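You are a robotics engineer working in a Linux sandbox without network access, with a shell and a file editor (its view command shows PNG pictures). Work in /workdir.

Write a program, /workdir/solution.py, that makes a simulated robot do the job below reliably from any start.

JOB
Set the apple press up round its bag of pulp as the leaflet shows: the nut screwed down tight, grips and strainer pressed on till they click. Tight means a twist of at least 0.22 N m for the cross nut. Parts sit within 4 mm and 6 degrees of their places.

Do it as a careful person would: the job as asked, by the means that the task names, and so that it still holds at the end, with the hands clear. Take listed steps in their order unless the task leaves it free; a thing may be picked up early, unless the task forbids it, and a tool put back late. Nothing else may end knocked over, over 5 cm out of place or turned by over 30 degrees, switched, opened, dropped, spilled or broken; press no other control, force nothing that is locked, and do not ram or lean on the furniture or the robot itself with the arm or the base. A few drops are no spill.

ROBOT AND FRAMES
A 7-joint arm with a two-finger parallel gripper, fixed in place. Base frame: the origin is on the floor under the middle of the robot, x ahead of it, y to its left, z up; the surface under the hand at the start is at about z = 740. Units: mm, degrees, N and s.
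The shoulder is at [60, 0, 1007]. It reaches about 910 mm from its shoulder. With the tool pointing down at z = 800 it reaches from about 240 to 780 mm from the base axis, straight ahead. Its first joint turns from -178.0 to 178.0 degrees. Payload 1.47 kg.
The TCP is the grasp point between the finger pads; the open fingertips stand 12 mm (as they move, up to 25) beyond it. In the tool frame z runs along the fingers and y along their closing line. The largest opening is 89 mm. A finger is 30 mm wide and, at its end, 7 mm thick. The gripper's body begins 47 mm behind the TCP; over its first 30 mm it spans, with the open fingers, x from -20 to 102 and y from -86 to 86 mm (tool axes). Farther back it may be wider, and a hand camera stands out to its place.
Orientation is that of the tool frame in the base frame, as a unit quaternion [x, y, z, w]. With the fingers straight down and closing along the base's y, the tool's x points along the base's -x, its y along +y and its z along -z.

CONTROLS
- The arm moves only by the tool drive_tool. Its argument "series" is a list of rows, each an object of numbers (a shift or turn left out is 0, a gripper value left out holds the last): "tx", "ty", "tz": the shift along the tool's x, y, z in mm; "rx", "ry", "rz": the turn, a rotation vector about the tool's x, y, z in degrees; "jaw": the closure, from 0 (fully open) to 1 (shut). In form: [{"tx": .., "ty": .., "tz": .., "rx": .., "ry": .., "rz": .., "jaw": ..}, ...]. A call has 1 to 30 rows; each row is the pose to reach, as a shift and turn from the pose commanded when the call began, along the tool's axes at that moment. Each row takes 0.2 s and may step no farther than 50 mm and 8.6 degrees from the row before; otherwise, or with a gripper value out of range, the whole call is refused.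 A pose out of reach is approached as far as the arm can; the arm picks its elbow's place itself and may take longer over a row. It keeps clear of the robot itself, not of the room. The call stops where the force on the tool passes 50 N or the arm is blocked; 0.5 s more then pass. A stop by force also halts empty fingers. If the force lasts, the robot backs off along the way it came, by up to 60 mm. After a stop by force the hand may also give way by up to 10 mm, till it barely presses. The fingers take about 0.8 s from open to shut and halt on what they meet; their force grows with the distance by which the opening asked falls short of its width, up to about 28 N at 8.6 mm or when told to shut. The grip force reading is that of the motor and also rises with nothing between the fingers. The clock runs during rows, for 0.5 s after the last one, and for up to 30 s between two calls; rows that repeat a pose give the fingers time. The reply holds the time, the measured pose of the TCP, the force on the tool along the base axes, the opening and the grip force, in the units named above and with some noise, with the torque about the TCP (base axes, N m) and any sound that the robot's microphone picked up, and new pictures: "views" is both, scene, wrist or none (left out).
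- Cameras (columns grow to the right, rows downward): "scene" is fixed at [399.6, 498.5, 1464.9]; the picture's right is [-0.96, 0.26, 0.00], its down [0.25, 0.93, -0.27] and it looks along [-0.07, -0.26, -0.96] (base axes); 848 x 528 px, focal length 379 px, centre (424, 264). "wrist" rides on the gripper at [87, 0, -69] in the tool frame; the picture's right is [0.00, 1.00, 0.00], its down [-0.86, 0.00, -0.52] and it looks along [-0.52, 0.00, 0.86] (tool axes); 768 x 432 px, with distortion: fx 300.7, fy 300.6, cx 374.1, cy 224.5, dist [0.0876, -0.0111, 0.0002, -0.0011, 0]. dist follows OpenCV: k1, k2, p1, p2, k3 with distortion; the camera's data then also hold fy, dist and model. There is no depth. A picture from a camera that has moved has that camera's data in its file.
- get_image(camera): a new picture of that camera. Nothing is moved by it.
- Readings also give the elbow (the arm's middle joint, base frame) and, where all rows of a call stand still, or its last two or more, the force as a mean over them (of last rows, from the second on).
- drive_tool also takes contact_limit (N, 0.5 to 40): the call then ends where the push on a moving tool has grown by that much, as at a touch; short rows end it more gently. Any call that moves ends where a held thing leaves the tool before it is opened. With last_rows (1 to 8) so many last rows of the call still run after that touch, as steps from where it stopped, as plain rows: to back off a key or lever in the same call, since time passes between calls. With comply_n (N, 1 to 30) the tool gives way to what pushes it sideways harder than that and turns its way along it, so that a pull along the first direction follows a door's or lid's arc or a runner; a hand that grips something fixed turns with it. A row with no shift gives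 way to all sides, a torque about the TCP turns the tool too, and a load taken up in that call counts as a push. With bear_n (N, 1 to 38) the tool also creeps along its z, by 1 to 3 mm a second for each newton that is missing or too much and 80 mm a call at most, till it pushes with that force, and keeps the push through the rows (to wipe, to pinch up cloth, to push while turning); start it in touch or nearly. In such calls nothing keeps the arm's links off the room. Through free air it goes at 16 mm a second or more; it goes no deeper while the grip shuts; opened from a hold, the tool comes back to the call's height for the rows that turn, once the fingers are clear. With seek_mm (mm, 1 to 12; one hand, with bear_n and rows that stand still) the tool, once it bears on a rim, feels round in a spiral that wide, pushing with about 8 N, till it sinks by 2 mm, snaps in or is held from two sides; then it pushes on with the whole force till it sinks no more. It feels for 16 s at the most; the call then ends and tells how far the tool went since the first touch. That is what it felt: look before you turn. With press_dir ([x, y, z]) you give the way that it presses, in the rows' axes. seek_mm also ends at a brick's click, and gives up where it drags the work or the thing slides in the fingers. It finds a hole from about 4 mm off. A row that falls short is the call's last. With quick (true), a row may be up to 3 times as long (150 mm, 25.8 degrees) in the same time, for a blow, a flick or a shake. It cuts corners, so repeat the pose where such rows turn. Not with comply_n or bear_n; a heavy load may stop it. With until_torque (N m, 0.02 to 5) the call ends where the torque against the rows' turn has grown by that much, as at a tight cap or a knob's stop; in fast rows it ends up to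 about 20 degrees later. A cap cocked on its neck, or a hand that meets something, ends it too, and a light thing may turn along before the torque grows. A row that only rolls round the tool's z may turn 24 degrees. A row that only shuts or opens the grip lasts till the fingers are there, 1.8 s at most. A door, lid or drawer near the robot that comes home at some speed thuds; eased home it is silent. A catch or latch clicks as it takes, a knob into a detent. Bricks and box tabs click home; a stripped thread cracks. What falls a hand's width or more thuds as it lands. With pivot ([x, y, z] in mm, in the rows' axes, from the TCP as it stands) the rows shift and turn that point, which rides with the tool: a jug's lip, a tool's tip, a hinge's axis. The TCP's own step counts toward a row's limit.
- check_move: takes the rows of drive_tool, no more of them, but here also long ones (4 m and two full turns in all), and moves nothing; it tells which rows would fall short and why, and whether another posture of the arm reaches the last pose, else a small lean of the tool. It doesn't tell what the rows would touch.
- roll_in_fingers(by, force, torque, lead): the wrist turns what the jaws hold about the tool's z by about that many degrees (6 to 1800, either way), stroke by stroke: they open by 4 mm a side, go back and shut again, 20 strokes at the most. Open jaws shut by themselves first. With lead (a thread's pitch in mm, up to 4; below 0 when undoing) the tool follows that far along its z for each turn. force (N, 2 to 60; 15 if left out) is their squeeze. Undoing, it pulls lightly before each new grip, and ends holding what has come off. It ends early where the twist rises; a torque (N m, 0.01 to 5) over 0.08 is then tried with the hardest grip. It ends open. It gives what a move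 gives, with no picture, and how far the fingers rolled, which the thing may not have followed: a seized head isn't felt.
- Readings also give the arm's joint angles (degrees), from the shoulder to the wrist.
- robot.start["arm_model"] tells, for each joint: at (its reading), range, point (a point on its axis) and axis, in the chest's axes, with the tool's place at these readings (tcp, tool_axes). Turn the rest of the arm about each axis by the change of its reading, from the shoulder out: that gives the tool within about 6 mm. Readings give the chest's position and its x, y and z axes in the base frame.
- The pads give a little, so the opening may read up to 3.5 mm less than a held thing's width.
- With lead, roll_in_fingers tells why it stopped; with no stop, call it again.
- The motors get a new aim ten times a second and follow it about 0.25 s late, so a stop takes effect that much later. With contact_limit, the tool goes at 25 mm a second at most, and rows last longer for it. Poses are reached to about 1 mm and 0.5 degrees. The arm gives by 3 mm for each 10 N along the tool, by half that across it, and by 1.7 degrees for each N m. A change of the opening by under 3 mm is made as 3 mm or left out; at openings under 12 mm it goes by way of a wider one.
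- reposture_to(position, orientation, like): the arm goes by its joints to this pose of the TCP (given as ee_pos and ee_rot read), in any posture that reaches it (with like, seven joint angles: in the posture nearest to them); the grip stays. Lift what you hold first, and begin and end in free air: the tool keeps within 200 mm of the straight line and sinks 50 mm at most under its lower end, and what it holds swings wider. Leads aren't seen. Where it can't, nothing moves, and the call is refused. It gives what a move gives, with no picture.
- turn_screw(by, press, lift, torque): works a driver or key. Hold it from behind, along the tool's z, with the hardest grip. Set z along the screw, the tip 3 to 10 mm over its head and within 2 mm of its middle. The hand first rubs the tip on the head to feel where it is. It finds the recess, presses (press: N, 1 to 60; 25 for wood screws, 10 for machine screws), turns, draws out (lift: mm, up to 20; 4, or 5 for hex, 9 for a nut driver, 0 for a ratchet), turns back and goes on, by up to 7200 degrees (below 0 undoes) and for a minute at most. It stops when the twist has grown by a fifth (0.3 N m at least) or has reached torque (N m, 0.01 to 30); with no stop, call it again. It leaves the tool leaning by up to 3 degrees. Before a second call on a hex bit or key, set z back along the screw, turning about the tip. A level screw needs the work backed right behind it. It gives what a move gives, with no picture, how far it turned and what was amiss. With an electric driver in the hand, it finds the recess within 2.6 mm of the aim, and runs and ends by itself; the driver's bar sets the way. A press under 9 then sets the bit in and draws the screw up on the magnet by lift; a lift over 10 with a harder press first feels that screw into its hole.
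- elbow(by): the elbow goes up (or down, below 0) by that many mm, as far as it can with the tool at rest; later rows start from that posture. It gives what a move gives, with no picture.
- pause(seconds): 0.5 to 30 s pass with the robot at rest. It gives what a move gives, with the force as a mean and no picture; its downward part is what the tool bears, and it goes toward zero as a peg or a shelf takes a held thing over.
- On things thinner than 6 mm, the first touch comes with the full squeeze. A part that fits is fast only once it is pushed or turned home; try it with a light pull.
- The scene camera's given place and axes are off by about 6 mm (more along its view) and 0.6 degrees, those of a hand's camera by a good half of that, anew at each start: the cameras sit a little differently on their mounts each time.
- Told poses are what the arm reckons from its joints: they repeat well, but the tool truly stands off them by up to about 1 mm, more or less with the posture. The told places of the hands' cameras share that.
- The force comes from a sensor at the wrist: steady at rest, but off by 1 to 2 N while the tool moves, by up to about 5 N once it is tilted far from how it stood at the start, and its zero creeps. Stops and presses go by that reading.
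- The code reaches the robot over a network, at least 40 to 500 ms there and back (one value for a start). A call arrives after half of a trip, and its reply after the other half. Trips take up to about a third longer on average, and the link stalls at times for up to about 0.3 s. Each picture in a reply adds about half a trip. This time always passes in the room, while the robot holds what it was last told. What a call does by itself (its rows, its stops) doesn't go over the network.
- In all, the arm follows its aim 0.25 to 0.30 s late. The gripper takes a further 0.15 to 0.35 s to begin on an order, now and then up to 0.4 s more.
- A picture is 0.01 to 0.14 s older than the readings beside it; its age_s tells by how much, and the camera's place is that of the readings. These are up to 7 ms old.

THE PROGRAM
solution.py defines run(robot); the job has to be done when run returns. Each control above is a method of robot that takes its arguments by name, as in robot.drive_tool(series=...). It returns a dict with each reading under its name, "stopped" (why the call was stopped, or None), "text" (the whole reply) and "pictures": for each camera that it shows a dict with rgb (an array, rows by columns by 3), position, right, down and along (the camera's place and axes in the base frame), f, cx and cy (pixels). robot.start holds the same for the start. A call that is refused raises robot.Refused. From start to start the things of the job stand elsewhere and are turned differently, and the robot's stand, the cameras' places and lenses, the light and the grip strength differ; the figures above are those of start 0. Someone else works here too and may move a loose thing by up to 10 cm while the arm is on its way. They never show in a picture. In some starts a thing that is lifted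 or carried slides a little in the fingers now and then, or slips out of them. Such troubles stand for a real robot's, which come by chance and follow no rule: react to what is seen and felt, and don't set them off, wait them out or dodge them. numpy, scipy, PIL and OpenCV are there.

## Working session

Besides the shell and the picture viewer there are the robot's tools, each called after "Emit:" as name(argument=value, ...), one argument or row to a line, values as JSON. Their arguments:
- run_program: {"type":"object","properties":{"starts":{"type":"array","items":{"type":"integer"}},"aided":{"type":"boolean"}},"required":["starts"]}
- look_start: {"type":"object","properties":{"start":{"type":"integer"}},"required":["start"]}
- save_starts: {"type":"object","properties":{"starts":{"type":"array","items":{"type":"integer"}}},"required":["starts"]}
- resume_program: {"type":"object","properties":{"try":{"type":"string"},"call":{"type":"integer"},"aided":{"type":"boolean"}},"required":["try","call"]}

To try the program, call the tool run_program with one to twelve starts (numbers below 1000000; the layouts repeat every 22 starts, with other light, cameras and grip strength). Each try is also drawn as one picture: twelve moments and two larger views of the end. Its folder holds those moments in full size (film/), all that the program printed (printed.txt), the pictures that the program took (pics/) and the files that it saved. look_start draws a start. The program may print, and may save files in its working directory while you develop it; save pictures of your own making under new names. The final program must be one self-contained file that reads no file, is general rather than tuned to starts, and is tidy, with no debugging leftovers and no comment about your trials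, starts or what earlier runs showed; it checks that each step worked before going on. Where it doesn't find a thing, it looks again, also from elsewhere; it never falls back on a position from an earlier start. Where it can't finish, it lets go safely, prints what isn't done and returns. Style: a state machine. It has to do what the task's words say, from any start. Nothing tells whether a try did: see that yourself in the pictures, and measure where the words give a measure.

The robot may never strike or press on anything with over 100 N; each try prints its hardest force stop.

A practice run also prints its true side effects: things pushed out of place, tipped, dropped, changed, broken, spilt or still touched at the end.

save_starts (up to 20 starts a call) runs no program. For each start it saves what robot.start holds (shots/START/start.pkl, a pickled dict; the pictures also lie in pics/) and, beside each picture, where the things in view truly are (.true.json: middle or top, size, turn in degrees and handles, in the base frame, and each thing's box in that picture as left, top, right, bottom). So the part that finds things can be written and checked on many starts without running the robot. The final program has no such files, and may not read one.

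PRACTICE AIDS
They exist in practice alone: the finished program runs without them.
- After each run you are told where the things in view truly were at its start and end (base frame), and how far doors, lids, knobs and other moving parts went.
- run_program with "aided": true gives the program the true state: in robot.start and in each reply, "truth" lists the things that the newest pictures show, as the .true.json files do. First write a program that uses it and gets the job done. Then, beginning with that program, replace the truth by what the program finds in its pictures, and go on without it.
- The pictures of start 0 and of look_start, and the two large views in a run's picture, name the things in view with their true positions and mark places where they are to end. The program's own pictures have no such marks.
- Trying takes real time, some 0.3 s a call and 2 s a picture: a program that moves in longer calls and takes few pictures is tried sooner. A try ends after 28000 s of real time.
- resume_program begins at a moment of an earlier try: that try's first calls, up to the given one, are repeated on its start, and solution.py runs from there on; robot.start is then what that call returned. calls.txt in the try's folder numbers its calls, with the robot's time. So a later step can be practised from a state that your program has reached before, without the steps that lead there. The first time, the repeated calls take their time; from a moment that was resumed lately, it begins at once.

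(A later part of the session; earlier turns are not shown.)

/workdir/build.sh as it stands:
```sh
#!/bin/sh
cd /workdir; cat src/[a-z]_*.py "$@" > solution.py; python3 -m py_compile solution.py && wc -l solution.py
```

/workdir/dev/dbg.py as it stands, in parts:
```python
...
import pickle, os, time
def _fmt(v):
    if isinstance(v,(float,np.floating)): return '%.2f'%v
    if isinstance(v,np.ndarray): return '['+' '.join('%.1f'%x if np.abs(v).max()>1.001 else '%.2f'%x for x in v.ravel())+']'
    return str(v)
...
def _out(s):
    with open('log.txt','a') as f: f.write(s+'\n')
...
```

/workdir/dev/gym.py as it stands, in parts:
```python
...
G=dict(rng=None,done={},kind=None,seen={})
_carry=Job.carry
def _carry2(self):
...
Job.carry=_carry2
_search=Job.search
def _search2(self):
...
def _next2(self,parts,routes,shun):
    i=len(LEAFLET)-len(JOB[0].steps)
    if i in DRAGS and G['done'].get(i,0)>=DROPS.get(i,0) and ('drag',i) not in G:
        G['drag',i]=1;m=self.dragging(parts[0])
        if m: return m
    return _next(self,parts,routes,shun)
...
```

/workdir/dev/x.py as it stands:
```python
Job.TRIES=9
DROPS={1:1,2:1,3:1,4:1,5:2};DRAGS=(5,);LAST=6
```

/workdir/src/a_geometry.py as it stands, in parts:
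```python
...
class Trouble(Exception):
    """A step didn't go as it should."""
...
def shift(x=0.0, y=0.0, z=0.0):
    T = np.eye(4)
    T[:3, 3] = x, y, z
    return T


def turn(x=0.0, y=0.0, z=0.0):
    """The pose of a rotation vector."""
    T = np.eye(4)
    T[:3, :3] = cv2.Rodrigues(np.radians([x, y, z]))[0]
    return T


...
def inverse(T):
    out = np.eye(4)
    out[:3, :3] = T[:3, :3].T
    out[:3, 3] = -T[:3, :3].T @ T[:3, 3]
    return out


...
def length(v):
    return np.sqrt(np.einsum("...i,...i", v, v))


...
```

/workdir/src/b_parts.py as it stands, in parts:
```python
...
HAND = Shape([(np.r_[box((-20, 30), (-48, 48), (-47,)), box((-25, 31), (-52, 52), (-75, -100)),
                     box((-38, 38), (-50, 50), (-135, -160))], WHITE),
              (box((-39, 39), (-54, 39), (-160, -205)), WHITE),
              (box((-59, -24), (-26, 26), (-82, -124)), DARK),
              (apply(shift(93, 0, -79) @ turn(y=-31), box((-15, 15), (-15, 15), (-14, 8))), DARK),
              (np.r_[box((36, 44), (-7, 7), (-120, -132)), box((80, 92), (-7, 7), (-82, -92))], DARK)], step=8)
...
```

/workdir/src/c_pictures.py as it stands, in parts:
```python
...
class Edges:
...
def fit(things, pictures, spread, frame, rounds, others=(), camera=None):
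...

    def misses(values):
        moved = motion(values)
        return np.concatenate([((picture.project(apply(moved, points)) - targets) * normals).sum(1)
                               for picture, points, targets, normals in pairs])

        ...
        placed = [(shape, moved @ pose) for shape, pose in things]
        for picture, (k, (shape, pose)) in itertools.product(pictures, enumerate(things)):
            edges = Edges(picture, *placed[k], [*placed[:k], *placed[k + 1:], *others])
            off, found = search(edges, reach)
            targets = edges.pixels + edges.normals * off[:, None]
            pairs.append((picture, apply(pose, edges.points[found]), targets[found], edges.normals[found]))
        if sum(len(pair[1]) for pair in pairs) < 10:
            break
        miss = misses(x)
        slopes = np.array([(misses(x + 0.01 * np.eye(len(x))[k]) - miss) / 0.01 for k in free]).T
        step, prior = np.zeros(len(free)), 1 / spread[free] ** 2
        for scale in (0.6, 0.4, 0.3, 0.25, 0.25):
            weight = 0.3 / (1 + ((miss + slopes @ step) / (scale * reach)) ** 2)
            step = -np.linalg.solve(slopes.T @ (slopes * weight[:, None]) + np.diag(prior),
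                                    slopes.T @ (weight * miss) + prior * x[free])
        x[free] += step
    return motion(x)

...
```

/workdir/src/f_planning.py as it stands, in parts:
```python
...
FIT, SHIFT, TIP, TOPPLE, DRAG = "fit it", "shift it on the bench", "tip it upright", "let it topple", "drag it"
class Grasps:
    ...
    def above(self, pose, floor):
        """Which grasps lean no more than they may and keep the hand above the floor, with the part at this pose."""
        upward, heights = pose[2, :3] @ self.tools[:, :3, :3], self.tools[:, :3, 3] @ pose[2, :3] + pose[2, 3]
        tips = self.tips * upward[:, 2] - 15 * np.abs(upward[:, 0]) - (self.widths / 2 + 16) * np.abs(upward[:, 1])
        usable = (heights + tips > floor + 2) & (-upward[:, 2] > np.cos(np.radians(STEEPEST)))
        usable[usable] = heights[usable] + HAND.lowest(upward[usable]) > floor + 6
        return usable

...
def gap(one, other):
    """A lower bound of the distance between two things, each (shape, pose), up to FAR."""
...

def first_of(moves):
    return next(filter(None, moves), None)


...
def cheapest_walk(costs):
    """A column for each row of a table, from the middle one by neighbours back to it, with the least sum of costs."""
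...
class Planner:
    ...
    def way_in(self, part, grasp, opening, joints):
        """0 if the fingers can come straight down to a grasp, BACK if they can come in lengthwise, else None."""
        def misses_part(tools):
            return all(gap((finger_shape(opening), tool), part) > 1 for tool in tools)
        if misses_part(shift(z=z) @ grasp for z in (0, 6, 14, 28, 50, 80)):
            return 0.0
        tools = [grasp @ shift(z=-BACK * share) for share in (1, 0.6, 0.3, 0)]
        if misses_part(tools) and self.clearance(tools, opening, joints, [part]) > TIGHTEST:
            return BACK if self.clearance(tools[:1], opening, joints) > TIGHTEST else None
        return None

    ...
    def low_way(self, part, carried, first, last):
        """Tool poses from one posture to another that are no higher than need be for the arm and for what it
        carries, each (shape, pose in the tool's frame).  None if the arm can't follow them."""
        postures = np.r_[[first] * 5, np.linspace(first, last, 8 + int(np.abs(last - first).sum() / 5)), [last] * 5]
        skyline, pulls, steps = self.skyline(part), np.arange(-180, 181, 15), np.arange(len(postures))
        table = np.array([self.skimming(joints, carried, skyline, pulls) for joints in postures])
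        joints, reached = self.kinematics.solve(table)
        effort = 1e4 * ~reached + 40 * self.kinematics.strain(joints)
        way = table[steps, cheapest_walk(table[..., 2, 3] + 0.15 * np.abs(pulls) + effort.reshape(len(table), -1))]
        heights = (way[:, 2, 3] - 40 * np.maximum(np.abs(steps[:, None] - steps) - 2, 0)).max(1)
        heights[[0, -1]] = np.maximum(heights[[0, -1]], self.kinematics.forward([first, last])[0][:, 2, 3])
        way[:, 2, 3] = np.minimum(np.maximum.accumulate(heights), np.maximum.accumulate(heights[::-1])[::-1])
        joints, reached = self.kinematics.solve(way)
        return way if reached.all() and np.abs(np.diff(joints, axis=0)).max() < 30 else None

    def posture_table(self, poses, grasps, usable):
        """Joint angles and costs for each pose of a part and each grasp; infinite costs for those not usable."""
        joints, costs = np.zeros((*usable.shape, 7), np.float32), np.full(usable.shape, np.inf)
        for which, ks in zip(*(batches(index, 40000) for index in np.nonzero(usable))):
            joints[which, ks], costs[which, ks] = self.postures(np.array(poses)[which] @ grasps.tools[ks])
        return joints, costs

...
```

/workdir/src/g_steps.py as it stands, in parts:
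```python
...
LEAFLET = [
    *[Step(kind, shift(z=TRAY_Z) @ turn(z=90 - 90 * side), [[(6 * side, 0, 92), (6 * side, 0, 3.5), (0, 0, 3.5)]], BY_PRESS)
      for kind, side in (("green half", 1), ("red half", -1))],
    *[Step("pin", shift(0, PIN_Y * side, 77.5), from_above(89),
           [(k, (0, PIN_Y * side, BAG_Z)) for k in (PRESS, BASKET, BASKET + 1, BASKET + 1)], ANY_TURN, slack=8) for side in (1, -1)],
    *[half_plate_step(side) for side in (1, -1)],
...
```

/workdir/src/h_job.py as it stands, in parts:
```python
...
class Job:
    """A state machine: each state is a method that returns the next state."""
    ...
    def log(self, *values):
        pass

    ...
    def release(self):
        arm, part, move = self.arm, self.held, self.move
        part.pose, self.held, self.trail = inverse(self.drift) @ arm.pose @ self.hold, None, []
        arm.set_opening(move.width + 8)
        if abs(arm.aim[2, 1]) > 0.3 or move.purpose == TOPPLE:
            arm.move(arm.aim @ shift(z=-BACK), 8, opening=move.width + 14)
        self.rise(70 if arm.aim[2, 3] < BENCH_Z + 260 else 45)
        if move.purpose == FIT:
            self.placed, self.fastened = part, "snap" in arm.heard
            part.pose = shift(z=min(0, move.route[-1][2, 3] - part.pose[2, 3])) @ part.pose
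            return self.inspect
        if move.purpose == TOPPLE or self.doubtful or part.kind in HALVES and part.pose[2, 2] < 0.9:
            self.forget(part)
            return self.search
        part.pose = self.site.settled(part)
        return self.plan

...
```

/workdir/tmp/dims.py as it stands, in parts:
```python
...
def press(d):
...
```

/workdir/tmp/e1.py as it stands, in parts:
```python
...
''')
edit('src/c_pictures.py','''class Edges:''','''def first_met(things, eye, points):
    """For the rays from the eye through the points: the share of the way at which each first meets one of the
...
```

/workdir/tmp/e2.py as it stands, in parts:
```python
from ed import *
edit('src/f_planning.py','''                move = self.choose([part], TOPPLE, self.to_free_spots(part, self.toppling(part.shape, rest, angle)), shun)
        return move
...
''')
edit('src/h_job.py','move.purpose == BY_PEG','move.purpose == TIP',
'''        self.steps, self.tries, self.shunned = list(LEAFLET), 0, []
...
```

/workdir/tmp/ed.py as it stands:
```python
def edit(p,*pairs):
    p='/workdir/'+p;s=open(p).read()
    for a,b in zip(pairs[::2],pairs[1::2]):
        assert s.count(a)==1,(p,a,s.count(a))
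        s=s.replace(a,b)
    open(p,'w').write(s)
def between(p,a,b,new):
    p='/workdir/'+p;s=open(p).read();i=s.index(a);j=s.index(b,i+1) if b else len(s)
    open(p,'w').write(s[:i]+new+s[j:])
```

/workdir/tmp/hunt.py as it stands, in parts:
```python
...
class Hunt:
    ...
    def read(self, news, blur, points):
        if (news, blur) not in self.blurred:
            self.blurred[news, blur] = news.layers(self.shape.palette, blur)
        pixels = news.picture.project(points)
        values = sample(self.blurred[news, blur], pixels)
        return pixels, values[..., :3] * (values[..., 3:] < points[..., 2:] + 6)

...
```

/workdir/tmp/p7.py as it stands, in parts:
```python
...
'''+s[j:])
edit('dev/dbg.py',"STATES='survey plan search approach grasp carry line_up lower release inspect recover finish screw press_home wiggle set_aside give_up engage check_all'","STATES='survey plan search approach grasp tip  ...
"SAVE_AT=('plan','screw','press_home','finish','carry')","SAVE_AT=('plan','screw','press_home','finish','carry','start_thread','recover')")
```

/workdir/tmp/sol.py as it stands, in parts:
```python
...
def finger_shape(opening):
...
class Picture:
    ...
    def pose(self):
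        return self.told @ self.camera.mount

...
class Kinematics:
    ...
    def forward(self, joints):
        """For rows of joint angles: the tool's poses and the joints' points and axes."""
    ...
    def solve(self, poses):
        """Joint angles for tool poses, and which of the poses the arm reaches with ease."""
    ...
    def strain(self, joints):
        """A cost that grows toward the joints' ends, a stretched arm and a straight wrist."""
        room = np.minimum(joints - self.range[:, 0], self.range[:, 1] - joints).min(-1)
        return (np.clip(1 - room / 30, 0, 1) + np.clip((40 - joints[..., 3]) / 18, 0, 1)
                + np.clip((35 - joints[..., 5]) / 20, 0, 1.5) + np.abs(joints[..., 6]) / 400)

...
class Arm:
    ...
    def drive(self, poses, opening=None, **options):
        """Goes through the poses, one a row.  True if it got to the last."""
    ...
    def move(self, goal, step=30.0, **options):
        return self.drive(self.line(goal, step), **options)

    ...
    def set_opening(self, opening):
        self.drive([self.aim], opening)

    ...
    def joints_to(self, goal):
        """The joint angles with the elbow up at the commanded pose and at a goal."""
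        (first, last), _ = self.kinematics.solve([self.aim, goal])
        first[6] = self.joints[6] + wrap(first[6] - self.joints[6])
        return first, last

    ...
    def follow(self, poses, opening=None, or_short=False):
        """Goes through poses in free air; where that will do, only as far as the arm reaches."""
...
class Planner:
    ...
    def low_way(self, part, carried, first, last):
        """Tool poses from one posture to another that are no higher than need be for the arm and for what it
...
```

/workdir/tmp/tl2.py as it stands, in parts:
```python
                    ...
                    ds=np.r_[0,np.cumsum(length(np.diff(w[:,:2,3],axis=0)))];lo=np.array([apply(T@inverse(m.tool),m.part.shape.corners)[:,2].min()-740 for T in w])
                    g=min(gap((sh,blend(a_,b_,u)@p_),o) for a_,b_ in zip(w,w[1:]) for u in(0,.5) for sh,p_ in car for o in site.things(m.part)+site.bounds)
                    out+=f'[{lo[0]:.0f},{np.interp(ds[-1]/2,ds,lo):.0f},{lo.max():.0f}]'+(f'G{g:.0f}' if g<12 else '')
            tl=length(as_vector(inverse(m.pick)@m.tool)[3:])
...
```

```bash
cd /workdir/tmp; cat > e.py <<'E'
from ed import *
between('src/f_planning.py','        joints, reached = self.kinematics.solve(table)','    def posture_table(self','''        for _ in range(4):
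            joints, reached = self.kinematics.solve(table)
            effort = np.reshape(1e4 * ~reached + 80 * self.kinematics.strain(joints), (len(table), -1))
            way = table[steps, cheapest_walk(table[..., 2, 3] + 0.15 * np.abs(pulls) + effort)]
            heights = (needs[steps, walk] - 40 * np.maximum(np.abs(steps[:, None] - steps) - 2, 0)).max(1)
            heights[[0, -1]] = np.maximum(heights[[0, -1]], self.kinematics.forward([first, last])[0][:, 2, 3])
            way[:, 2, 3] = np.minimum(np.maximum.accumulate(heights), np.maximum.accumulate(heights[::-1])[::-1])
            joints, reached = self.kinematics.solve(way)
            if reached.all() and np.abs(np.diff(joints, axis=0)).max() < 30:
                return way
            table[..., 2, 3] = np.maximum(table[..., 2, 3], way[:, 2, 3:])
        return None

''')
edit('src/f_planning.py','''            way = table[steps, cheapest_walk(table[..., 2, 3] + 0.15 * np.abs(pulls) + effort)]
            heights = (needs[steps, walk] - 40''','''            walk = cheapest_walk(table[..., 2, 3] + 0.15 * np.abs(pulls) + effort)
            way, heights = table[steps, walk], (needs[steps, walk] - 40''','''        for _ in range(4):
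            joints, reached = self.kinematics.solve(table)''','''        needs = table[..., 2, 3].copy()
        for _ in range(4):
            joints, reached = self.kinematics.solve(table)''')
s=open('tl2.py').read().replace("g=min(gap","g=99 if s%4 else min(gap").replace("for u in(0,.5)","for u in(.5,)").replace("+(f'G{g:.0f}'","+(f'T{t1:.0f}' if t1>3 else '')+(f'G{g:.0f}'")
open('tl2.py','w').write(s)
E
python3 e.py; (OMP_NUM_THREADS=1 timeout 500 python3 tl2.py 0 18 0 10 12 14 18 > o1.txt 2>&1 &  OMP_NUM_THREADS=1 timeout 500 python3 tl2.py 0 18 3 7 13 19 21 > o2.txt 2>&1; wait); cat o1.txt o2.txt | sed 's/\.0//g; s/ f[0-9]*//g'| cut -c1-400
```

```text
    0 half plate ....x......................................................................... dq 20irst bad [(677, 206, [20, 63, 0, 23, 9, 99, 61])]
    0 nut xxxxxxxxxxx......................................................................... dq 63irst bad [(683, 911, [98, 15, 0, 85, 0, 75, 26])]
== 0 |gr[47,150,171]|re[128,128,197]|pi[128,128,197]|pi[94,94,197]|ha(30,30)[58,202,304]|ha<HIGH>|bl[48,148,304]|bl[48,48,304]|bl[48,66,304]|bl[48,96,304]|bl[48,58,304]|bl[48,155,304]|th[48,199,304]|nu s2<HIGH> t4[49,111,304]|gr[48,173,322]|gr[48,68,322]|di[48,47,104]|st[78,78,246]
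    10 green half x..............................................x..... dq 24irst bad [(732, 244, [68, 61, 0, 23, -2, 86, 13])]
    10 pin x............................................................ dq 21irst bad [(735, 245, [92, 66, 0, 22, -3, 90, 17])]
    10 nut .....................................xx.................................... dq 26irst bad [(679, 281, [60, 58, 0, 22, -0, 103, 74])]
    10 grip ...........................x................. dq 20irst bad [(708, 309, [60, 54, 0, 24, 1, 91, -3])]
== 10 |gr<HIGH>|re[112,112,197]|pi<HIGH>|pi[93,93,197]|ha(30,30)[58,144,304]|ha[98,195,304]|bl[48,55,304]|bl[48,60,304]|bl(30,30)[48,48,304]|bl[48,125,304]|bl[48,132,304]|bl[66,104,304]|th[48,191,304]|nu s1<HIGH> t3[49,121,304]|gr<HIGH>|gr[65,139,322]|di[48,47,104]|st[78,78,211]
    12 green half .............................................................xxxx dq 17irst bad [(620, 421, [36, 41, 0, 25, 10, 109, -63])]
    12 half plate ..............................................x dq 18irst bad [(641, 350, [59, 57, 0, 22, -32, 112, 92])]
    12 half plate xx............................................................................. dq 13irst bad [(697, 245, [21, 61, 0, 22, 10, 99, 76])]
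== 12 |gr<HIGH>|re[128,128,197]|pi[128,129,197]|pi[93,123,197]|ha(30,30)<HIGH>|ha<HIGH>|bl[48,107,304]|bl[48,48,304]|bl[48,61,304]|bl[48,127,304]|bl[48,110,304]|bl[104,104,304]|th(30,30)[48,184,304]|nu s1[94,172,172] t3[49,146,304]|gr[66,86,322]|gr[93,93,322]|di[48,48,104]|st[78,78,246]
    14 block ................xxx............................................ dq 9irst bad [(311, 216, [-27, -38, 0, 154, 19, 58, -72])]
== 14 |gr[128,128,170]|re[128,128,197]|pi[128,128,197]|pi[93,94,197]|ha[58,197,304]|ha(30,30)[48,202,304]|bl[48,208,304]|bl[48,158,304]|bl(30,30)[48,73,304]|bl[48,58,304]|bl[48,140,304]|bl<HIGH>|th[48,191,304]|nu[66,66,304]|gr[94,94,322]|gr[48,178,343]|di[48,47,104]|st[78,78,246]
    18 dish .............................................................xxxxx dq 9irst bad [(259, 313, [-26, -38, 0, 138, 27, 93, 63])]
== 18 |gr[127,126,170]|re[104,104,197]|pi[128,128,197]|pi[93,93,197]|ha[58,197,304]|ha[104,199,304]|bl[48,205,304]|bl[48,184,304]|bl(30,30)[48,46,304]|bl[48,170,304]|bl[48,45,304]|bl[48,131,297]|th[48,191,304]|nu t4[66,85,304]|gr[93,93,322]|gr[74,74,322]|di<HIGH>|st[78,148,211]
    3 pin x............................................................ dq 21irst bad [(735, 245, [92, 61, 0, 22, -3, 87, 17])]
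== 3 |gr(40,40)[128,128,170]|re[128,128,197]|pi<HIGH>|pi[93,93,197]|ha(30,30)[58,197,304]|ha[48,66,304]|bl[48,125,304]|bl[48,56,304]|bl[48,62,304]|bl[48,153,304]|bl[48,139,304]|bl[104,136,304]|th[66,103,304]|nu[85,117,304]|gr[48,124,322]|gr[48,153,322]|di[48,46,104]|st[78,78,211]
    7 green half x.....................................x.... dq 24irst bad [(688, 240, [60, 59, 0, 24, 0, 96, -5])]
    7 block ................................................xx dq 20irst bad [(546, 340, [45, 48, 0, 25, 0, 127, 0])]
== 7 |gr<HIGH>|re[128,128,197]|pi[128,128,197]|pi[93,93,197]|ha(30,30)[104,197,304]|ha[48,89,304]|bl[48,96,304]|bl<HIGH>|bl(30,30)[48,104,304]|bl[48,152,304]|bl[48,134,304]|bl[104,104,304]|th[48,191,304]|nu s2[65,196,206]<TILT28 r829> t3[49,108,304]|gr[48,115,322]|gr[94,94,322]|di[48,46,104]|st[78,78,246]
    13 green half ...............x...................................x.... dq 17irst bad [(602, 418, [51, 44, 0, 22, -0, 116, 43])]
    13 red half ....................................................xxx.................... dq 27irst bad [(688, 273, [54, 61, 0, 22, 6, 100, -57])]
    13 half plate .......................................x......... dq 23irst bad [(641, 350, [60, 54, 0, 22, -32, 111, 95])]
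    13 half plate ...........xxx................................................................................................ dq 18irst bad [(641, 218, [18, 66, 0, 22, 24, 111, -101])]
    13 block ................................................xx dq 20irst bad [(546, 340, [45, 48, 0, 25, 0, 127, 0])]
== 13 |gr<HIGH>|re<HIGH>|pi[128,128,197]|pi[93,93,197]|ha(30,30)<HIGH>|ha(30,30)<HIGH>|bl[48,165,304]|bl<HIGH>|bl(30,30)[251,216,304]|bl(30,30)[48,46,304]|bl[48,55,304]|bl[66,104,304]|th[48,191,304]|nu t7[85,85,304]|gr[93,94,322]|gr[50,99,322]|di[48,48,104]|st[78,78,246]
    19 red half xxxxxxxxx.......................................................................................................... dq 56irst bad [(663, 918, [19, 15, 0, 85, 0, 75, 30])]
    19 half plate x............................................ dq 22irst bad [(618, 258, [-73, 58, 0, 24, 14, 113, 46])]
    19 dish .............................................................................xxx dq 7irst bad [(250, 150, [-27, -36, 0, 162, -22, 62, -61])]
== 19 |gr[128,128,170]|re(40,40)<HIGH>|pi[128,128,197]|pi[93,94,197]|ha<HIGH>|ha[48,92,304]|bl[48,146,304]|bl[48,49,304]|bl[48,46,304]|bl[48,217,304]|bl[48,147,304]|bl[66,240,306]|th[48,191,304]|nu t3[66,66,304]|gr[94,93,322]|gr[48,95,322]|di<HIGH>|st[78,78,246]
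== 21 |gr[128,128,170]|re[128,128,197]|pi[128,128,197]|pi[94,94,197]|ha(30,30)[66,197,304]|ha[48,88,304]|bl[48,163,304]|bl[48,76,304]|bl[48,126,304]|bl(30,30)[48,102,304]|bl[82,105,304]|bl[48,155,304]|th[66,205,304]|nu t3[93,93,304]|gr[171,171,322]|gr[94,93,322]|di[48,104,104]|st[78,78,246]
```

```bash
cd /workdir; grep -n "topple" runs/034_start105/log.txt | head; n=$(grep -B3 "topple" runs/034_start105/log.txt | grep -o "plan #[0-9]*" | head -1 | tr -dc 0-9); ./lg 034_start105 $n $((n+95)) 420
```

```text
157:   plan red half let it topple 5.86 [551.6 276.7 792.6] [79.6 -0.7 11.9] [-0.17 0.98]
539:   plan half plate let it topple 7.42 [490.9 -270.3 757.9] [37.6 -6.9 11.0] [-0.87 0.50]
583:   plan half plate let it topple 7.33 [670.2 256.8 760.3] [14.0 -24.0 6.8] [0.00 0.00]
621:   plan half plate let it topple 7.92 [670.4 257.8 761.3] [14.0 24.0 6.8] [0.00 0.00]
662:   plan half plate let it topple 8.19 [670.6 256.8 761.4] [14.0 24.0 6.8] [0.00 0.00]
702:   plan half plate let it topple 9.02 [670.9 256.2 761.4] [14.0 -24.0 6.8] [0.00 0.00]

plan #210: | plan red half let it topple 5.86 [551.6 276.7 792.6] [79.6 -0.7 11.9] [-0.17 0.98]
approach #210: | look 214 | seen 0.76 [-0.41 0.04 -0.17]
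grasp #214: | grasp 10.40 8.80 [0.20 0.15 0.42 -0.49 -0.08 -0.35] [-0.90 0.90 -0.80]
lift #220: | lifted 10.40 [-1.2 1.0 -2.9] [-0.16 -0.22 -0.03] | look 223 | hold 0.66 0 [0.14 -0.07 -0.28 0.83 0.11 -0.20]
line_up #226: | look 227 | hold 0.63 0 [0.04 -0.14 -0.11 0.95 0.16 -0.11]
lower #229: | lowered 0 1.20 True [0.00 0.00]
search #233: | look 237 | look 241 | look 245 | look 249 | hunt red half [730.3 257.9 759.2] [719. 260. 786.] [-1. -0. -0.] [2.23596e+03 7.10000e-01 2.46961e+03 1.60000e+00 3.60000e-01 0.00000e+00] [719. 260. 786.] [-1. -0. -0.] [2.23440e+03 7.10000e-01 2.46819e+03 1.60000e+00 3.40000e-01 0.00000e+00] | searched [] | ADOPT red half [719.0 259.7 786.5] up [-1.00 -0.00 -0.00] tilt 90 TRUE [719.0, 260.0, 787.0] tilt 90 
plan #249: | plan red half shift it on the bench 2.06 [719.0 259.7 786.5] [22.2 -78.2 40.0] [0.98 0.17]
approach #249: | look 253 | seen 0.68 [0.13 0.37 -0.71]
grasp #253: | grasp 8.70 10.80 [0.57 -0.29 -0.41 0.31 -0.13 0.12] [-0.2 1.2 -0.6]
lift #258: | lifted 8.70 [-0.8 0.9 -2.8] [-0.26 -0.10 -0.03] | look 261 | hold 0.74 0 [-0.6 -0.4 0.7 -1.2 0.1 -0.3]
line_up #264: | look 265 | hold 0.74 0 [-0.4 -0.4 0.4 -1.4 0.1 -0.3]
lower #268: | lowered 0 -0.19 True [0.00 0.00]
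search #271: | look 275 | look 279 | look 283 | look 287 | hunt red half [730.2 257.2 759.2] [729. 256. 786.] [-1. -0.  0.] [2.50461e+03 7.20000e-01 2.57861e+03 1.66000e+00 1.90000e-01 0.00000e+00] [729. 256. 786.] [-1. -0.  0.] [2.50123e+03 7.20000e-01 2.57691e+03 1.66000e+00 1.90000e-01 0.00000e+00] | searched [] | ADOPT red half [729.3 255.5 786.4] up [-1.00 -0.00 0.00] tilt 90 TRUE [729.0, 256.0, 787.0] tilt 90 z
plan #287: | plan red half tip it upright 3.44 [729.3 255.5 786.4] [23.1 -78.0 25.9] [0.94 -0.34]
approach #287: | look 291 | seen 0.67 [-0.6 1.1 -0.7]
grasp #291: | grasp 9.50 10.80 [-0.86 0.22 -0.62 0.33 0.10 -0.21] [-1.2 -0.2 1.6]
tip #295: | tipped 9.50 [-2.9 3.5 1.2] [-0.23 -0.40 -0.22]
plan #298: | plan red half fit it 1.14 [640.2 299.6 791.7] [77.5 0.0 89.0] [-0.00 -1.00]
approach #298: | drive_tool.heard: thud | look 302 | seen 0.06 [-97.6 -1.8 -0.0]
search #302: | look 306 | look 310 | look 314 | look 318 | hunt red half [640.2 299.6 759.2] [541. 299. 786.] [-1.  0.  0.] [ 1.79766e+03  6.80000e-01  2.32410e+03  1.46000e+00 -1.90000e-01 | 0.00000e+00] [541. 299. 786.] [-1.  0.  0.] [ 1.79651e+03  6.80000e-01  2.32340e+03  1.46000e+00 -1.80000e-01 | 0.00000e+00] | searched [] | ADOPT red half [540.9 299.1 786.1] up [-1.00 0.00 0.00] tilt 90 TRUE [541.0, 299.0, 787
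```

```bash
cd /workdir; ./lg 034_start105 298 345 330;  sed -n 535,640p runs/034_start105/log.txt | cut -c1-200 | grep -v "look"
```

```text
plan #298: | plan red half fit it 1.14 [640.2 299.6 791.7] [77.5 0.0 89.0] [-0.00 -1.00]
approach #298: | drive_tool.heard: thud | look 302 | seen 0.06 [-97.6 -1.8 -0.0]
search #302: | look 306 | look 310 | look 314 | look 318 | hunt red half [640.2 299.6 759.2] [541. 299. 786.] [-1.  0.  0.] [ 1.79766e+03  6.80000e-01  2.32410e+03  1.46000e+00 -1.90000e-01 | 0.00000e+00] [541. 299. 786.] [-1.  0.  0.] [ 1.79651e+03  6.80000e-01  2.32340e+03  1.46000e+00 -1.80000e-01 | 0.00000e+00] | searched []
plan #318: | plan red half shift it on the bench 2.34 [540.9 299.1 786.1] [23.8 77.9 38.0] [-1.00 0.00]
approach #318: | look 322 | seen 0.71 [-0.31 -0.69 -0.18]
grasp #322: | grasp 8.70 10.80 [0.16 0.01 -0.36 0.27 -0.14 0.29] [-1.0 1.3 0.9]
lift #327: | lifted 8.70 [-1.0 1.3 -2.0] [0.00 -0.22 0.03] | look 330 | hold 0.74 0 [-0.3 -0.4 1.2 -0.9 -0.1 -0.1]
line_up #333: | look 334 | hold 0.75 0 [-0.3 -0.4 0.8 -1.1 0.0 -0.1]
lower #337: | lowered 0 -1.49 True [0.00 0.00]
search #340: | look 344 | look 348 | look 352 | look 356 | hunt red half [550.3 278.2 759.2] [552. 275. 786.] [-1.  0.  0.] [2.17662e+03 7.10000e-01 2.45922e+03 1.54000e+00 3.00000e-02 0.00000e+00] [552. 275. 786.] [-1.  0.  0.] [2.17601e+03 7.10000e-01 2.45897e+03 1.54000e+00 2.00000e-02 0.00000e+00] | searched [] | ADOPT red h
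   press [-0.30 0.10 -0.21 0.06 0.01 0.08]
   placed 0.84 [1.4 0.8 -0.3 0.2 -0.2 -1.4]
plan #672 t1966 w4676
   plan half plate let it topple 7.42 [490.9 -270.3 757.9] [37.6 -6.9 11.0] [-0.87 0.50]
approach #672 t1966 w4678
   seen 0.90 [-0.52 -0.51 -0.10]
grasp #675 t1977 w4685
   grasp 73.10 73.50 [0.53 -0.05 -0.68 -0.02 0.03 -0.06] [-2.5 2.3 -2.3]
lift #679 t1986 w4691
   lifted 73.10 [-2.4 2.6 -3.3] [-0.24 -0.46 -0.30]
   hold 0.89 0 [-0.65 0.16 0.78 -0.03 -0.07 0.14]
carry #682 t1992 w4698
line_up #685 t2003 w4710
   hold 0.88 0 [-0.8 0.1 1.0 0.0 -0.1 0.1]
lower #688 t2008 w4716
   lowered 0 1.33 True [0.00 0.00]
release #689 t2014 w4722
search #692 t2021 w4729
   hunt half plate [530.7 -243.0 759.2] [ 461. -256.  777.] [-1. -0. -0.] [1.09863e+03 8.70000e-01 1.00230e+03 1.25000e+00 9.60000e-01 0.00000e+00] [ 461. -256.  777.] [-1. -0. -0.] [1.09755e+03 8.700
   searched []
   ADOPT half plate [461.1 -256.1 776.7] up [-1.00 -0.00 -0.00] tilt 90 TRUE [461.0, -256.0, 777.0] tilt 90 z [740.0, 813.0]
plan #708 t2058 w4787
   plan half plate shift it on the bench 4.08 [461.1 -256.1 776.7] [22.0 -24.0 6.8] [0.00 0.00]
approach #708 t2058 w4790
   seen 0.83 [-0.21 -0.20 -0.03]
grasp #712 t2099 w4813
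   grasp 14.00 13.60 [0.15 -0.75 -0.57 -0.02 -0.02 0.15] [-1.5 0.8 -1.3]
lift #716 t2108 w4820
   lifted 14.00 [-1.6 0.5 -2.5] [-0.03 -0.27 0.00]
   hold 0.82 0 [-0.06 -0.03 0.68 -0.16 -0.03 -0.14]
carry #719 t2113 w4827
line_up #722 t2123 w4838
   hold 0.80 0 [-0.19 -0.11 0.82 -0.23 -0.21 -0.04]
lower #726 t2130 w4845
   lowered 0 1.29 True [0.00 0.00]
release #727 t2136 w4851
plan #730 t2143 w4856
   plan half plate let it topple 7.33 [670.2 256.8 760.3] [14.0 -24.0 6.8] [0.00 0.00]
approach #730 t2143 w4857
   seen 0.81 [0.22 0.28 0.26]
grasp #734 t2151 w4864
   grasp 14.00 13.60 [0.55 -0.40 0.39 0.30 0.21 0.19] [-1.9 2.3 -1.4]
lift #740 t2164 w4872
   lifted 14.00 [-1.9 2.7 -2.5] [-0.35 -0.30 0.01]
   hold 0.82 0 [-0.7 -0.2 -1.2 -0.9 -0.6 -0.0]
carry #743 t2169 w4879
line_up #746 t2180 w4889
   hold 0.82 0 [-0.7 0.1 -1.2 -0.2 -0.7 -0.1]
lower #750 t2186 w4897
   lowered 0 7.59 True [0.00 0.00]
   hold 0.78 0 [-0.7 -0.1 -1.2 -0.2 -0.7 0.1]
   lowered 1 7.22 True [0.00 0.00]
   TROUBLE it doesn't go into its place
recover #757 t2205 w4918
set_aside #759 t2208 w4921
carry #759 t2208 w4921
line_up #762 t2219 w4932
   hold 0.81 0 [-0.7 -0.1 -1.2 -0.5 -0.6 -0.1]
lower #765 t2224 w4937
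   lowered 0 1.18 True [0.00 0.00]
release #766 t2230 w4943
search #769 t2236 w4947
   hunt half plate [669.7 257.4 759.2] [670. 258. 761.] [-0.66  0.   -0.75] [1.1740e+03 8.8000e-01 8.1422e+02 1.5700e+00 9.7000e-01 2.0000e-02] [670. 258. 761.] [-0.66  0.   -0.75] [1.17396e+03 8.8000
   searched []
   ADOPT half plate [670.4 257.8 761.3] up [-0.66 0.00 -0.75] tilt 138 TRUE [670.0, 258.0, 761.0] tilt 139 z [723.0, 799.0]
plan #785 t2273 w5007
   plan half plate let it topple 7.92 [670.4 257.8 761.3] [14.0 24.0 6.8] [0.00 0.00]
approach #785 t2273 w5007
   seen 0.81 [0.12 -0.47 -0.03]
grasp #789 t2317 w5033
   grasp 14.00 13.60 [0.00 -0.44 -0.21 0.13 -0.12 -0.04] [-2.2 2.5 -1.1]
lift #795 t2330 w5042
   lifted 14.00 [-2.0 2.5 -2.4] [-0.33 -0.24 0.05]
   hold 0.82 0 [-0.04 -0.07 0.30 -0.16 -0.14 -0.12]
carry #798 t2335 w5049
      REFUSED reposture_to it found no way there; nothing moved
line_up #805 t2358 w5074
   hold 0.83 0 [-0.12 -0.14 0.51 -0.21 -0.39 -0.01]
lower #809 t2365 w5082
   lowered 0 5.95 True [0.00 0.00]
   hold 0.83 0 [-0.10 -0.07 0.48 -0.02 -0.38 0.04]
   lowered 1 6.68 True [0.00 0.00]
```

```bash
cd /workdir/tmp; cat > e.py <<'E'
from ed import *
edit('src/f_planning.py','''        usable[usable] = heights[usable] + HAND.lowest(upward[usable]) > floor + 6
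''','''        for width in np.unique(self.widths):
            these = usable & (self.widths == width)
            lowest = np.minimum(finger_shape(width + 11).lowest(upward[these]), HAND.lowest(upward[these]) - 4)
            usable[these] = heights[these] + lowest > floor + 2
''','''        def misses_part(tools):
            return all(gap((finger_shape(opening), tool), part) > 1 for tool in tools)
        if misses_part(shift(z=z) @ grasp for z in (0, 6, 14, 28, 50, 80)):
            return 0.0
''','''        if rises_past(part, grasp, opening):
            return 0.0
''','if misses_part(tools) and self.clearance','if misses(part, tools, opening) and self.clearance','''def first_of(moves):''','''def misses(part, tools, opening):
    return all(gap((finger_shape(opening), tool), part) > 1 for tool in tools)


def rises_past(part, tool, opening):
    """Whether open fingers can go straight up from a part."""
    return misses(part, [shift(z=z) @ tool for z in (0, 6, 14, 28, 40, 55, 80)], opening)


def first_of(moves):''')
edit('src/c_pictures.py','    def misses(values):','    def residuals(values):','miss = misses(x)','miss = residuals(x)','[(misses(x + 0.01','[(residuals(x + 0.01')
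edit('src/h_job.py','''        if abs(arm.aim[2, 1]) > 0.3 or move.purpose == TOPPLE:
''','''        if move.purpose == TOPPLE or not rises_past(part, arm.aim @ self.hold @ move.tool, move.width + 8):
''')
E
grep -n "def release" -A12 ../src/h_job.py
```

```text
425:    def release(self):
426-        arm, part, move = self.arm, self.held, self.move
427-        part.pose, self.held, self.trail = inverse(self.drift) @ arm.pose @ self.hold, None, []
428-        arm.set_opening(move.width + 8)
429-        if abs(arm.aim[2, 1]) > 0.3 or move.purpose == TOPPLE:
430-            arm.move(arm.aim @ shift(z=-BACK), 8, opening=move.width + 14)
431-        self.rise(70 if arm.aim[2, 3] < BENCH_Z + 260 else 45)
432-        if move.purpose == FIT:
433-            self.placed, self.fastened = part, "snap" in arm.heard
434-            part.pose = shift(z=min(0, move.route[-1][2, 3] - part.pose[2, 3])) @ part.pose
435-            return self.inspect
436-        if move.purpose == TOPPLE or self.doubtful or part.kind in HALVES and part.pose[2, 2] < 0.9:
437-            self.forget(part)
```

```bash
cd /workdir/tmp; sed -i 's/arm.aim @ self.hold @ move.tool, move.width + 8/part.pose @ move.tool, move.width + 8/; s/(0, 6, 14, 28, 40, 55, 80)/(0, 6, 14, 28, 40, 55, 80, 110)/' e.py; python3 e.py; cat > e.py <<'E'
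from ed import *
between('dev/gym.py','_carry=Job.carry','_search=Job.search','''_skim=Job.skim
def _skim2(self,goal):
    arm=self.arm;i=len(LEAFLET)-len(self.steps)
    if G['rng'] is None: G['rng']=np.random.default_rng(int(abs(self.site.press.pose[:2,3]).sum()*1000))
    rng=G['rng']
    if self.move.purpose==FIT and G['done'].get(i,0)<1:
        G['done'][i]=1
        if rng.uniform()<DROPS.get(i,0):
            far=np.exp(rng.uniform(np.log(45),np.log(600)))-48
            way=self.planner.low_way(self.held,self.carried,*arm.joints_to(goal))
            if way is not None:
                way=np.array([arm.aim,*way]);ds=np.r_[0,np.cumsum(length(np.diff(way[:,:3,3],axis=0)))]
                arm.follow(way[:max(1,(ds<far).sum())])
                arm.move(arm.aim@turn(*rng.normal(0,5,3)))
                arm.drive([arm.aim]*3,self.move.width+14)
                arm.set_opening(0);G['kind']=self.held.kind
                _out(f'   INJECT {self.held.kind} far={far+48:.0f} at {_fmt((arm.pose@self.hold)[:3,3])} press {_fmt((inverse(self.site.press.pose)@arm.pose@self.hold)[:3,3])}')
                raise Trouble('it left the fingers')
    return _skim(self,goal)
Job.skim=_skim2
''')
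edit('dev/gym.py',"if i in DRAGS and G['done'].get(i,0)>=DROPS.get(i,0) and ('drag',i) not in G:","if i in DRAGS and ('drag',i) not in G:")
edit('dev/dbg.py',"def _fmt(v):","np.set_printoptions(suppress=True,linewidth=200)\ndef _fmt(v):")
open('../dev/x.py','w').write("DROPS={0:.4,1:.5,2:.3,3:.3,4:.5,5:.5,6:.15,7:.15,8:.15,9:.15,10:.15,11:.15,12:.6,13:.7,14:.4,15:.4,16:.7,17:.7};DRAGS=(7,);LAST=99\n")
E
python3 e.py; cd ..; ./build.sh dev/dbg.py dev/gym.py dev/x.py; cd tmp;  (OMP_NUM_THREADS=1 timeout 500 python3 tp.py 0 18 0 2 4 6 8 10 12 14 16 18 20 > o1.txt 2>&1 &  OMP_NUM_THREADS=1 timeout 500 python3 tp.py 0 18 1 3 5 7 9 11 13 15 17 19 21 > o2.txt 2>&1; wait); cat o1.txt o2.txt | cut -c1-250
```

```text
2625 solution.py
== 0 |gr f1|re f1|pi f1|pi f1|ha f3(30,30)|ha f3|bl f3|bl f3|bl f3|bl f4|bl f3|bl f3|th f1|nu s2 t4 f1|gr f0|gr f1|di f2|st f2
== 2 |gr f1|re f1|pi f1|pi f1|ha f3|ha f3|bl f3|bl f3|bl f3|bl f4|bl f3|bl f4|th f1|nu t3 f0|gr f0|gr f1|di f2|st f2
== 4 |gr f1|re f1|pi f1|pi f1|ha f3|ha f3|bl f3|bl f3|bl f3(30,30)|bl f4|bl f3|bl f5(-40,-40)|th f1|nu t5 f1|gr f1|gr f1|di f3|st f2
== 6 |gr f1|re f1|pi f1|pi f1|ha f3(30,30)|ha f3|bl f3|bl f3|bl f4|bl f4|bl f3|bl f4|th f1|nu t3 f1|gr f1|gr f1|di f3|st f2
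== 8 |gr f1|re f1|pi f1|pi f1|ha f3|ha f3|bl f3|bl f3|bl f3(30,30)|bl f3(30,30)|bl f3|bl f3|th f1|nu t3 f1|gr f0|gr f1|di f6|st f2
== 10 |gr f1|re f1|pi f1|pi f2|ha f3(30,30)|ha f3|bl f3|bl f3|bl f3(30,30)|bl f3|bl f4|bl f4|th f1|nu s1 t3 f0|gr f0|gr f0|di f2|st f2
== 12 |gr f4|re f1|pi f1|pi f2|ha f3(30,30)|ha f3|bl f3|bl f3|bl f5|bl f6|bl f3|bl f8|th f1(30,30)|nu s1 t3 f0|gr f0|gr f1|di f2|st f2
== 14 |gr f1|re f1|pi f1|pi f1|ha f3|ha f3(30,30)|bl f3|bl f3|bl f3(30,30)|bl f4|bl f4|bl f4|th f0|nu f2|gr f0|gr f4|di f4|st f2
== 16 |gr f1|re f1|pi f1|pi f1|ha f3(30,30)|ha f3|bl f3|bl f3|bl f3(30,30)|bl f4|bl f4|bl f7|th f1|nu t3 f0|gr f0|gr f1|di f4|st f3
== 18 |gr f1|re f1|pi f1|pi f1|ha f3|ha f3|bl f3|bl f3|bl f3(30,30)|bl f6|bl f3|bl f3|th f1|nu t4 f1|gr f0|gr f0|di f4|st f2
== 20 |gr f1|re f1|pi f1|pi f2|ha f3(30,30)|ha f3|bl f3|bl f3|bl f3(30,30)|bl f4|bl f3|bl f3|th f1|nu t3 f2|gr f0|gr f0|di f2|st f2
== 1 |gr f4|re f1|pi f1|pi f1|ha f3(30,30)|ha f3|bl f3|bl f3|bl f4|bl f4|bl f3|bl f3|th f1|nu s1 t3 f0|gr f0|gr f0|di f3|st f2
== 3 |gr f4(40,40)|re f1|pi f1|pi f2|ha f3(30,30)|ha f3|bl f5|bl f4|bl f3|bl f3|bl f3|bl f4|th f1|nu f0|gr f0|gr f1|di f2|st f2
== 5 |gr f2|re f1|pi f1|pi f1|ha f3(30,30)|ha f3|bl f3|bl f3|bl f4|bl f5(40,40)|bl f3|bl f4|th f1|nu s1 t3 f0|gr f0|gr f0|di f4|st f2
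== 7 |gr f1|re f1|pi f1|pi f2|ha f3(30,30)|ha f3|bl f3|bl f3|bl f3(30,30)|bl f4|bl f3|bl f4|th f1|nu s2<TILT28 r829> t3 f0|gr f0|gr f1|di f2|st f2
== 9 |gr f1|re f1|pi f1|pi f1|ha f3|ha f3|bl f3|bl f3|bl f3(30,30)|bl f4|bl f3|bl f5|th f1|nu s1 t3 f1|gr f1|gr f1|di f6|st f3
== 11 |gr f1|re f1|pi f1|pi f1|ha f3|ha f3|bl f3|bl f3|bl f3(30,30)|bl f4|bl f3|bl f8|th f1|nu t5 f1|gr f0|gr f1|di f7|st f3
== 13 |gr f1|re f1|pi f1|pi f2|ha f3(30,30)|ha f3(30,30)|bl f3|bl f3|bl f3(30,30)|bl f3(30,30)|bl f4|bl f4|th f1|nu t7 f0|gr f1|gr f1|di f2|st f2
== 15 |gr f1|re f1|pi f1|pi f1|ha f3|ha f3|bl f3|bl f5|bl f3|bl f4|bl f3|bl f4|th f1|nu s1 t8 f0|gr f0|gr f0|di f2|st f2
== 17 |gr f1|re f1|pi f1|pi f1|ha f3|ha f3|bl f3|bl f3|bl f4|bl f4|bl f3|bl f4|th f0|nu s2 t4 f1 t20|gr f0|gr f0|di f6|st f3
== 19 |gr f1|re f6(40,40)|pi f1|pi f1|ha f3|ha f3|bl f3|bl f3|bl f3|bl f4|bl f3|bl f4|th f1|nu t4 f1|gr f0|gr f1|di f6|st f2
== 21 |gr f1|re f1|pi f1|pi f1|ha f3(30,30)|ha f3|bl f3|bl f3|bl f4|bl f4(30,30)|bl f4|bl f4|th f1|nu t3 f0|gr f0|gr f1|di f2|st f2
```

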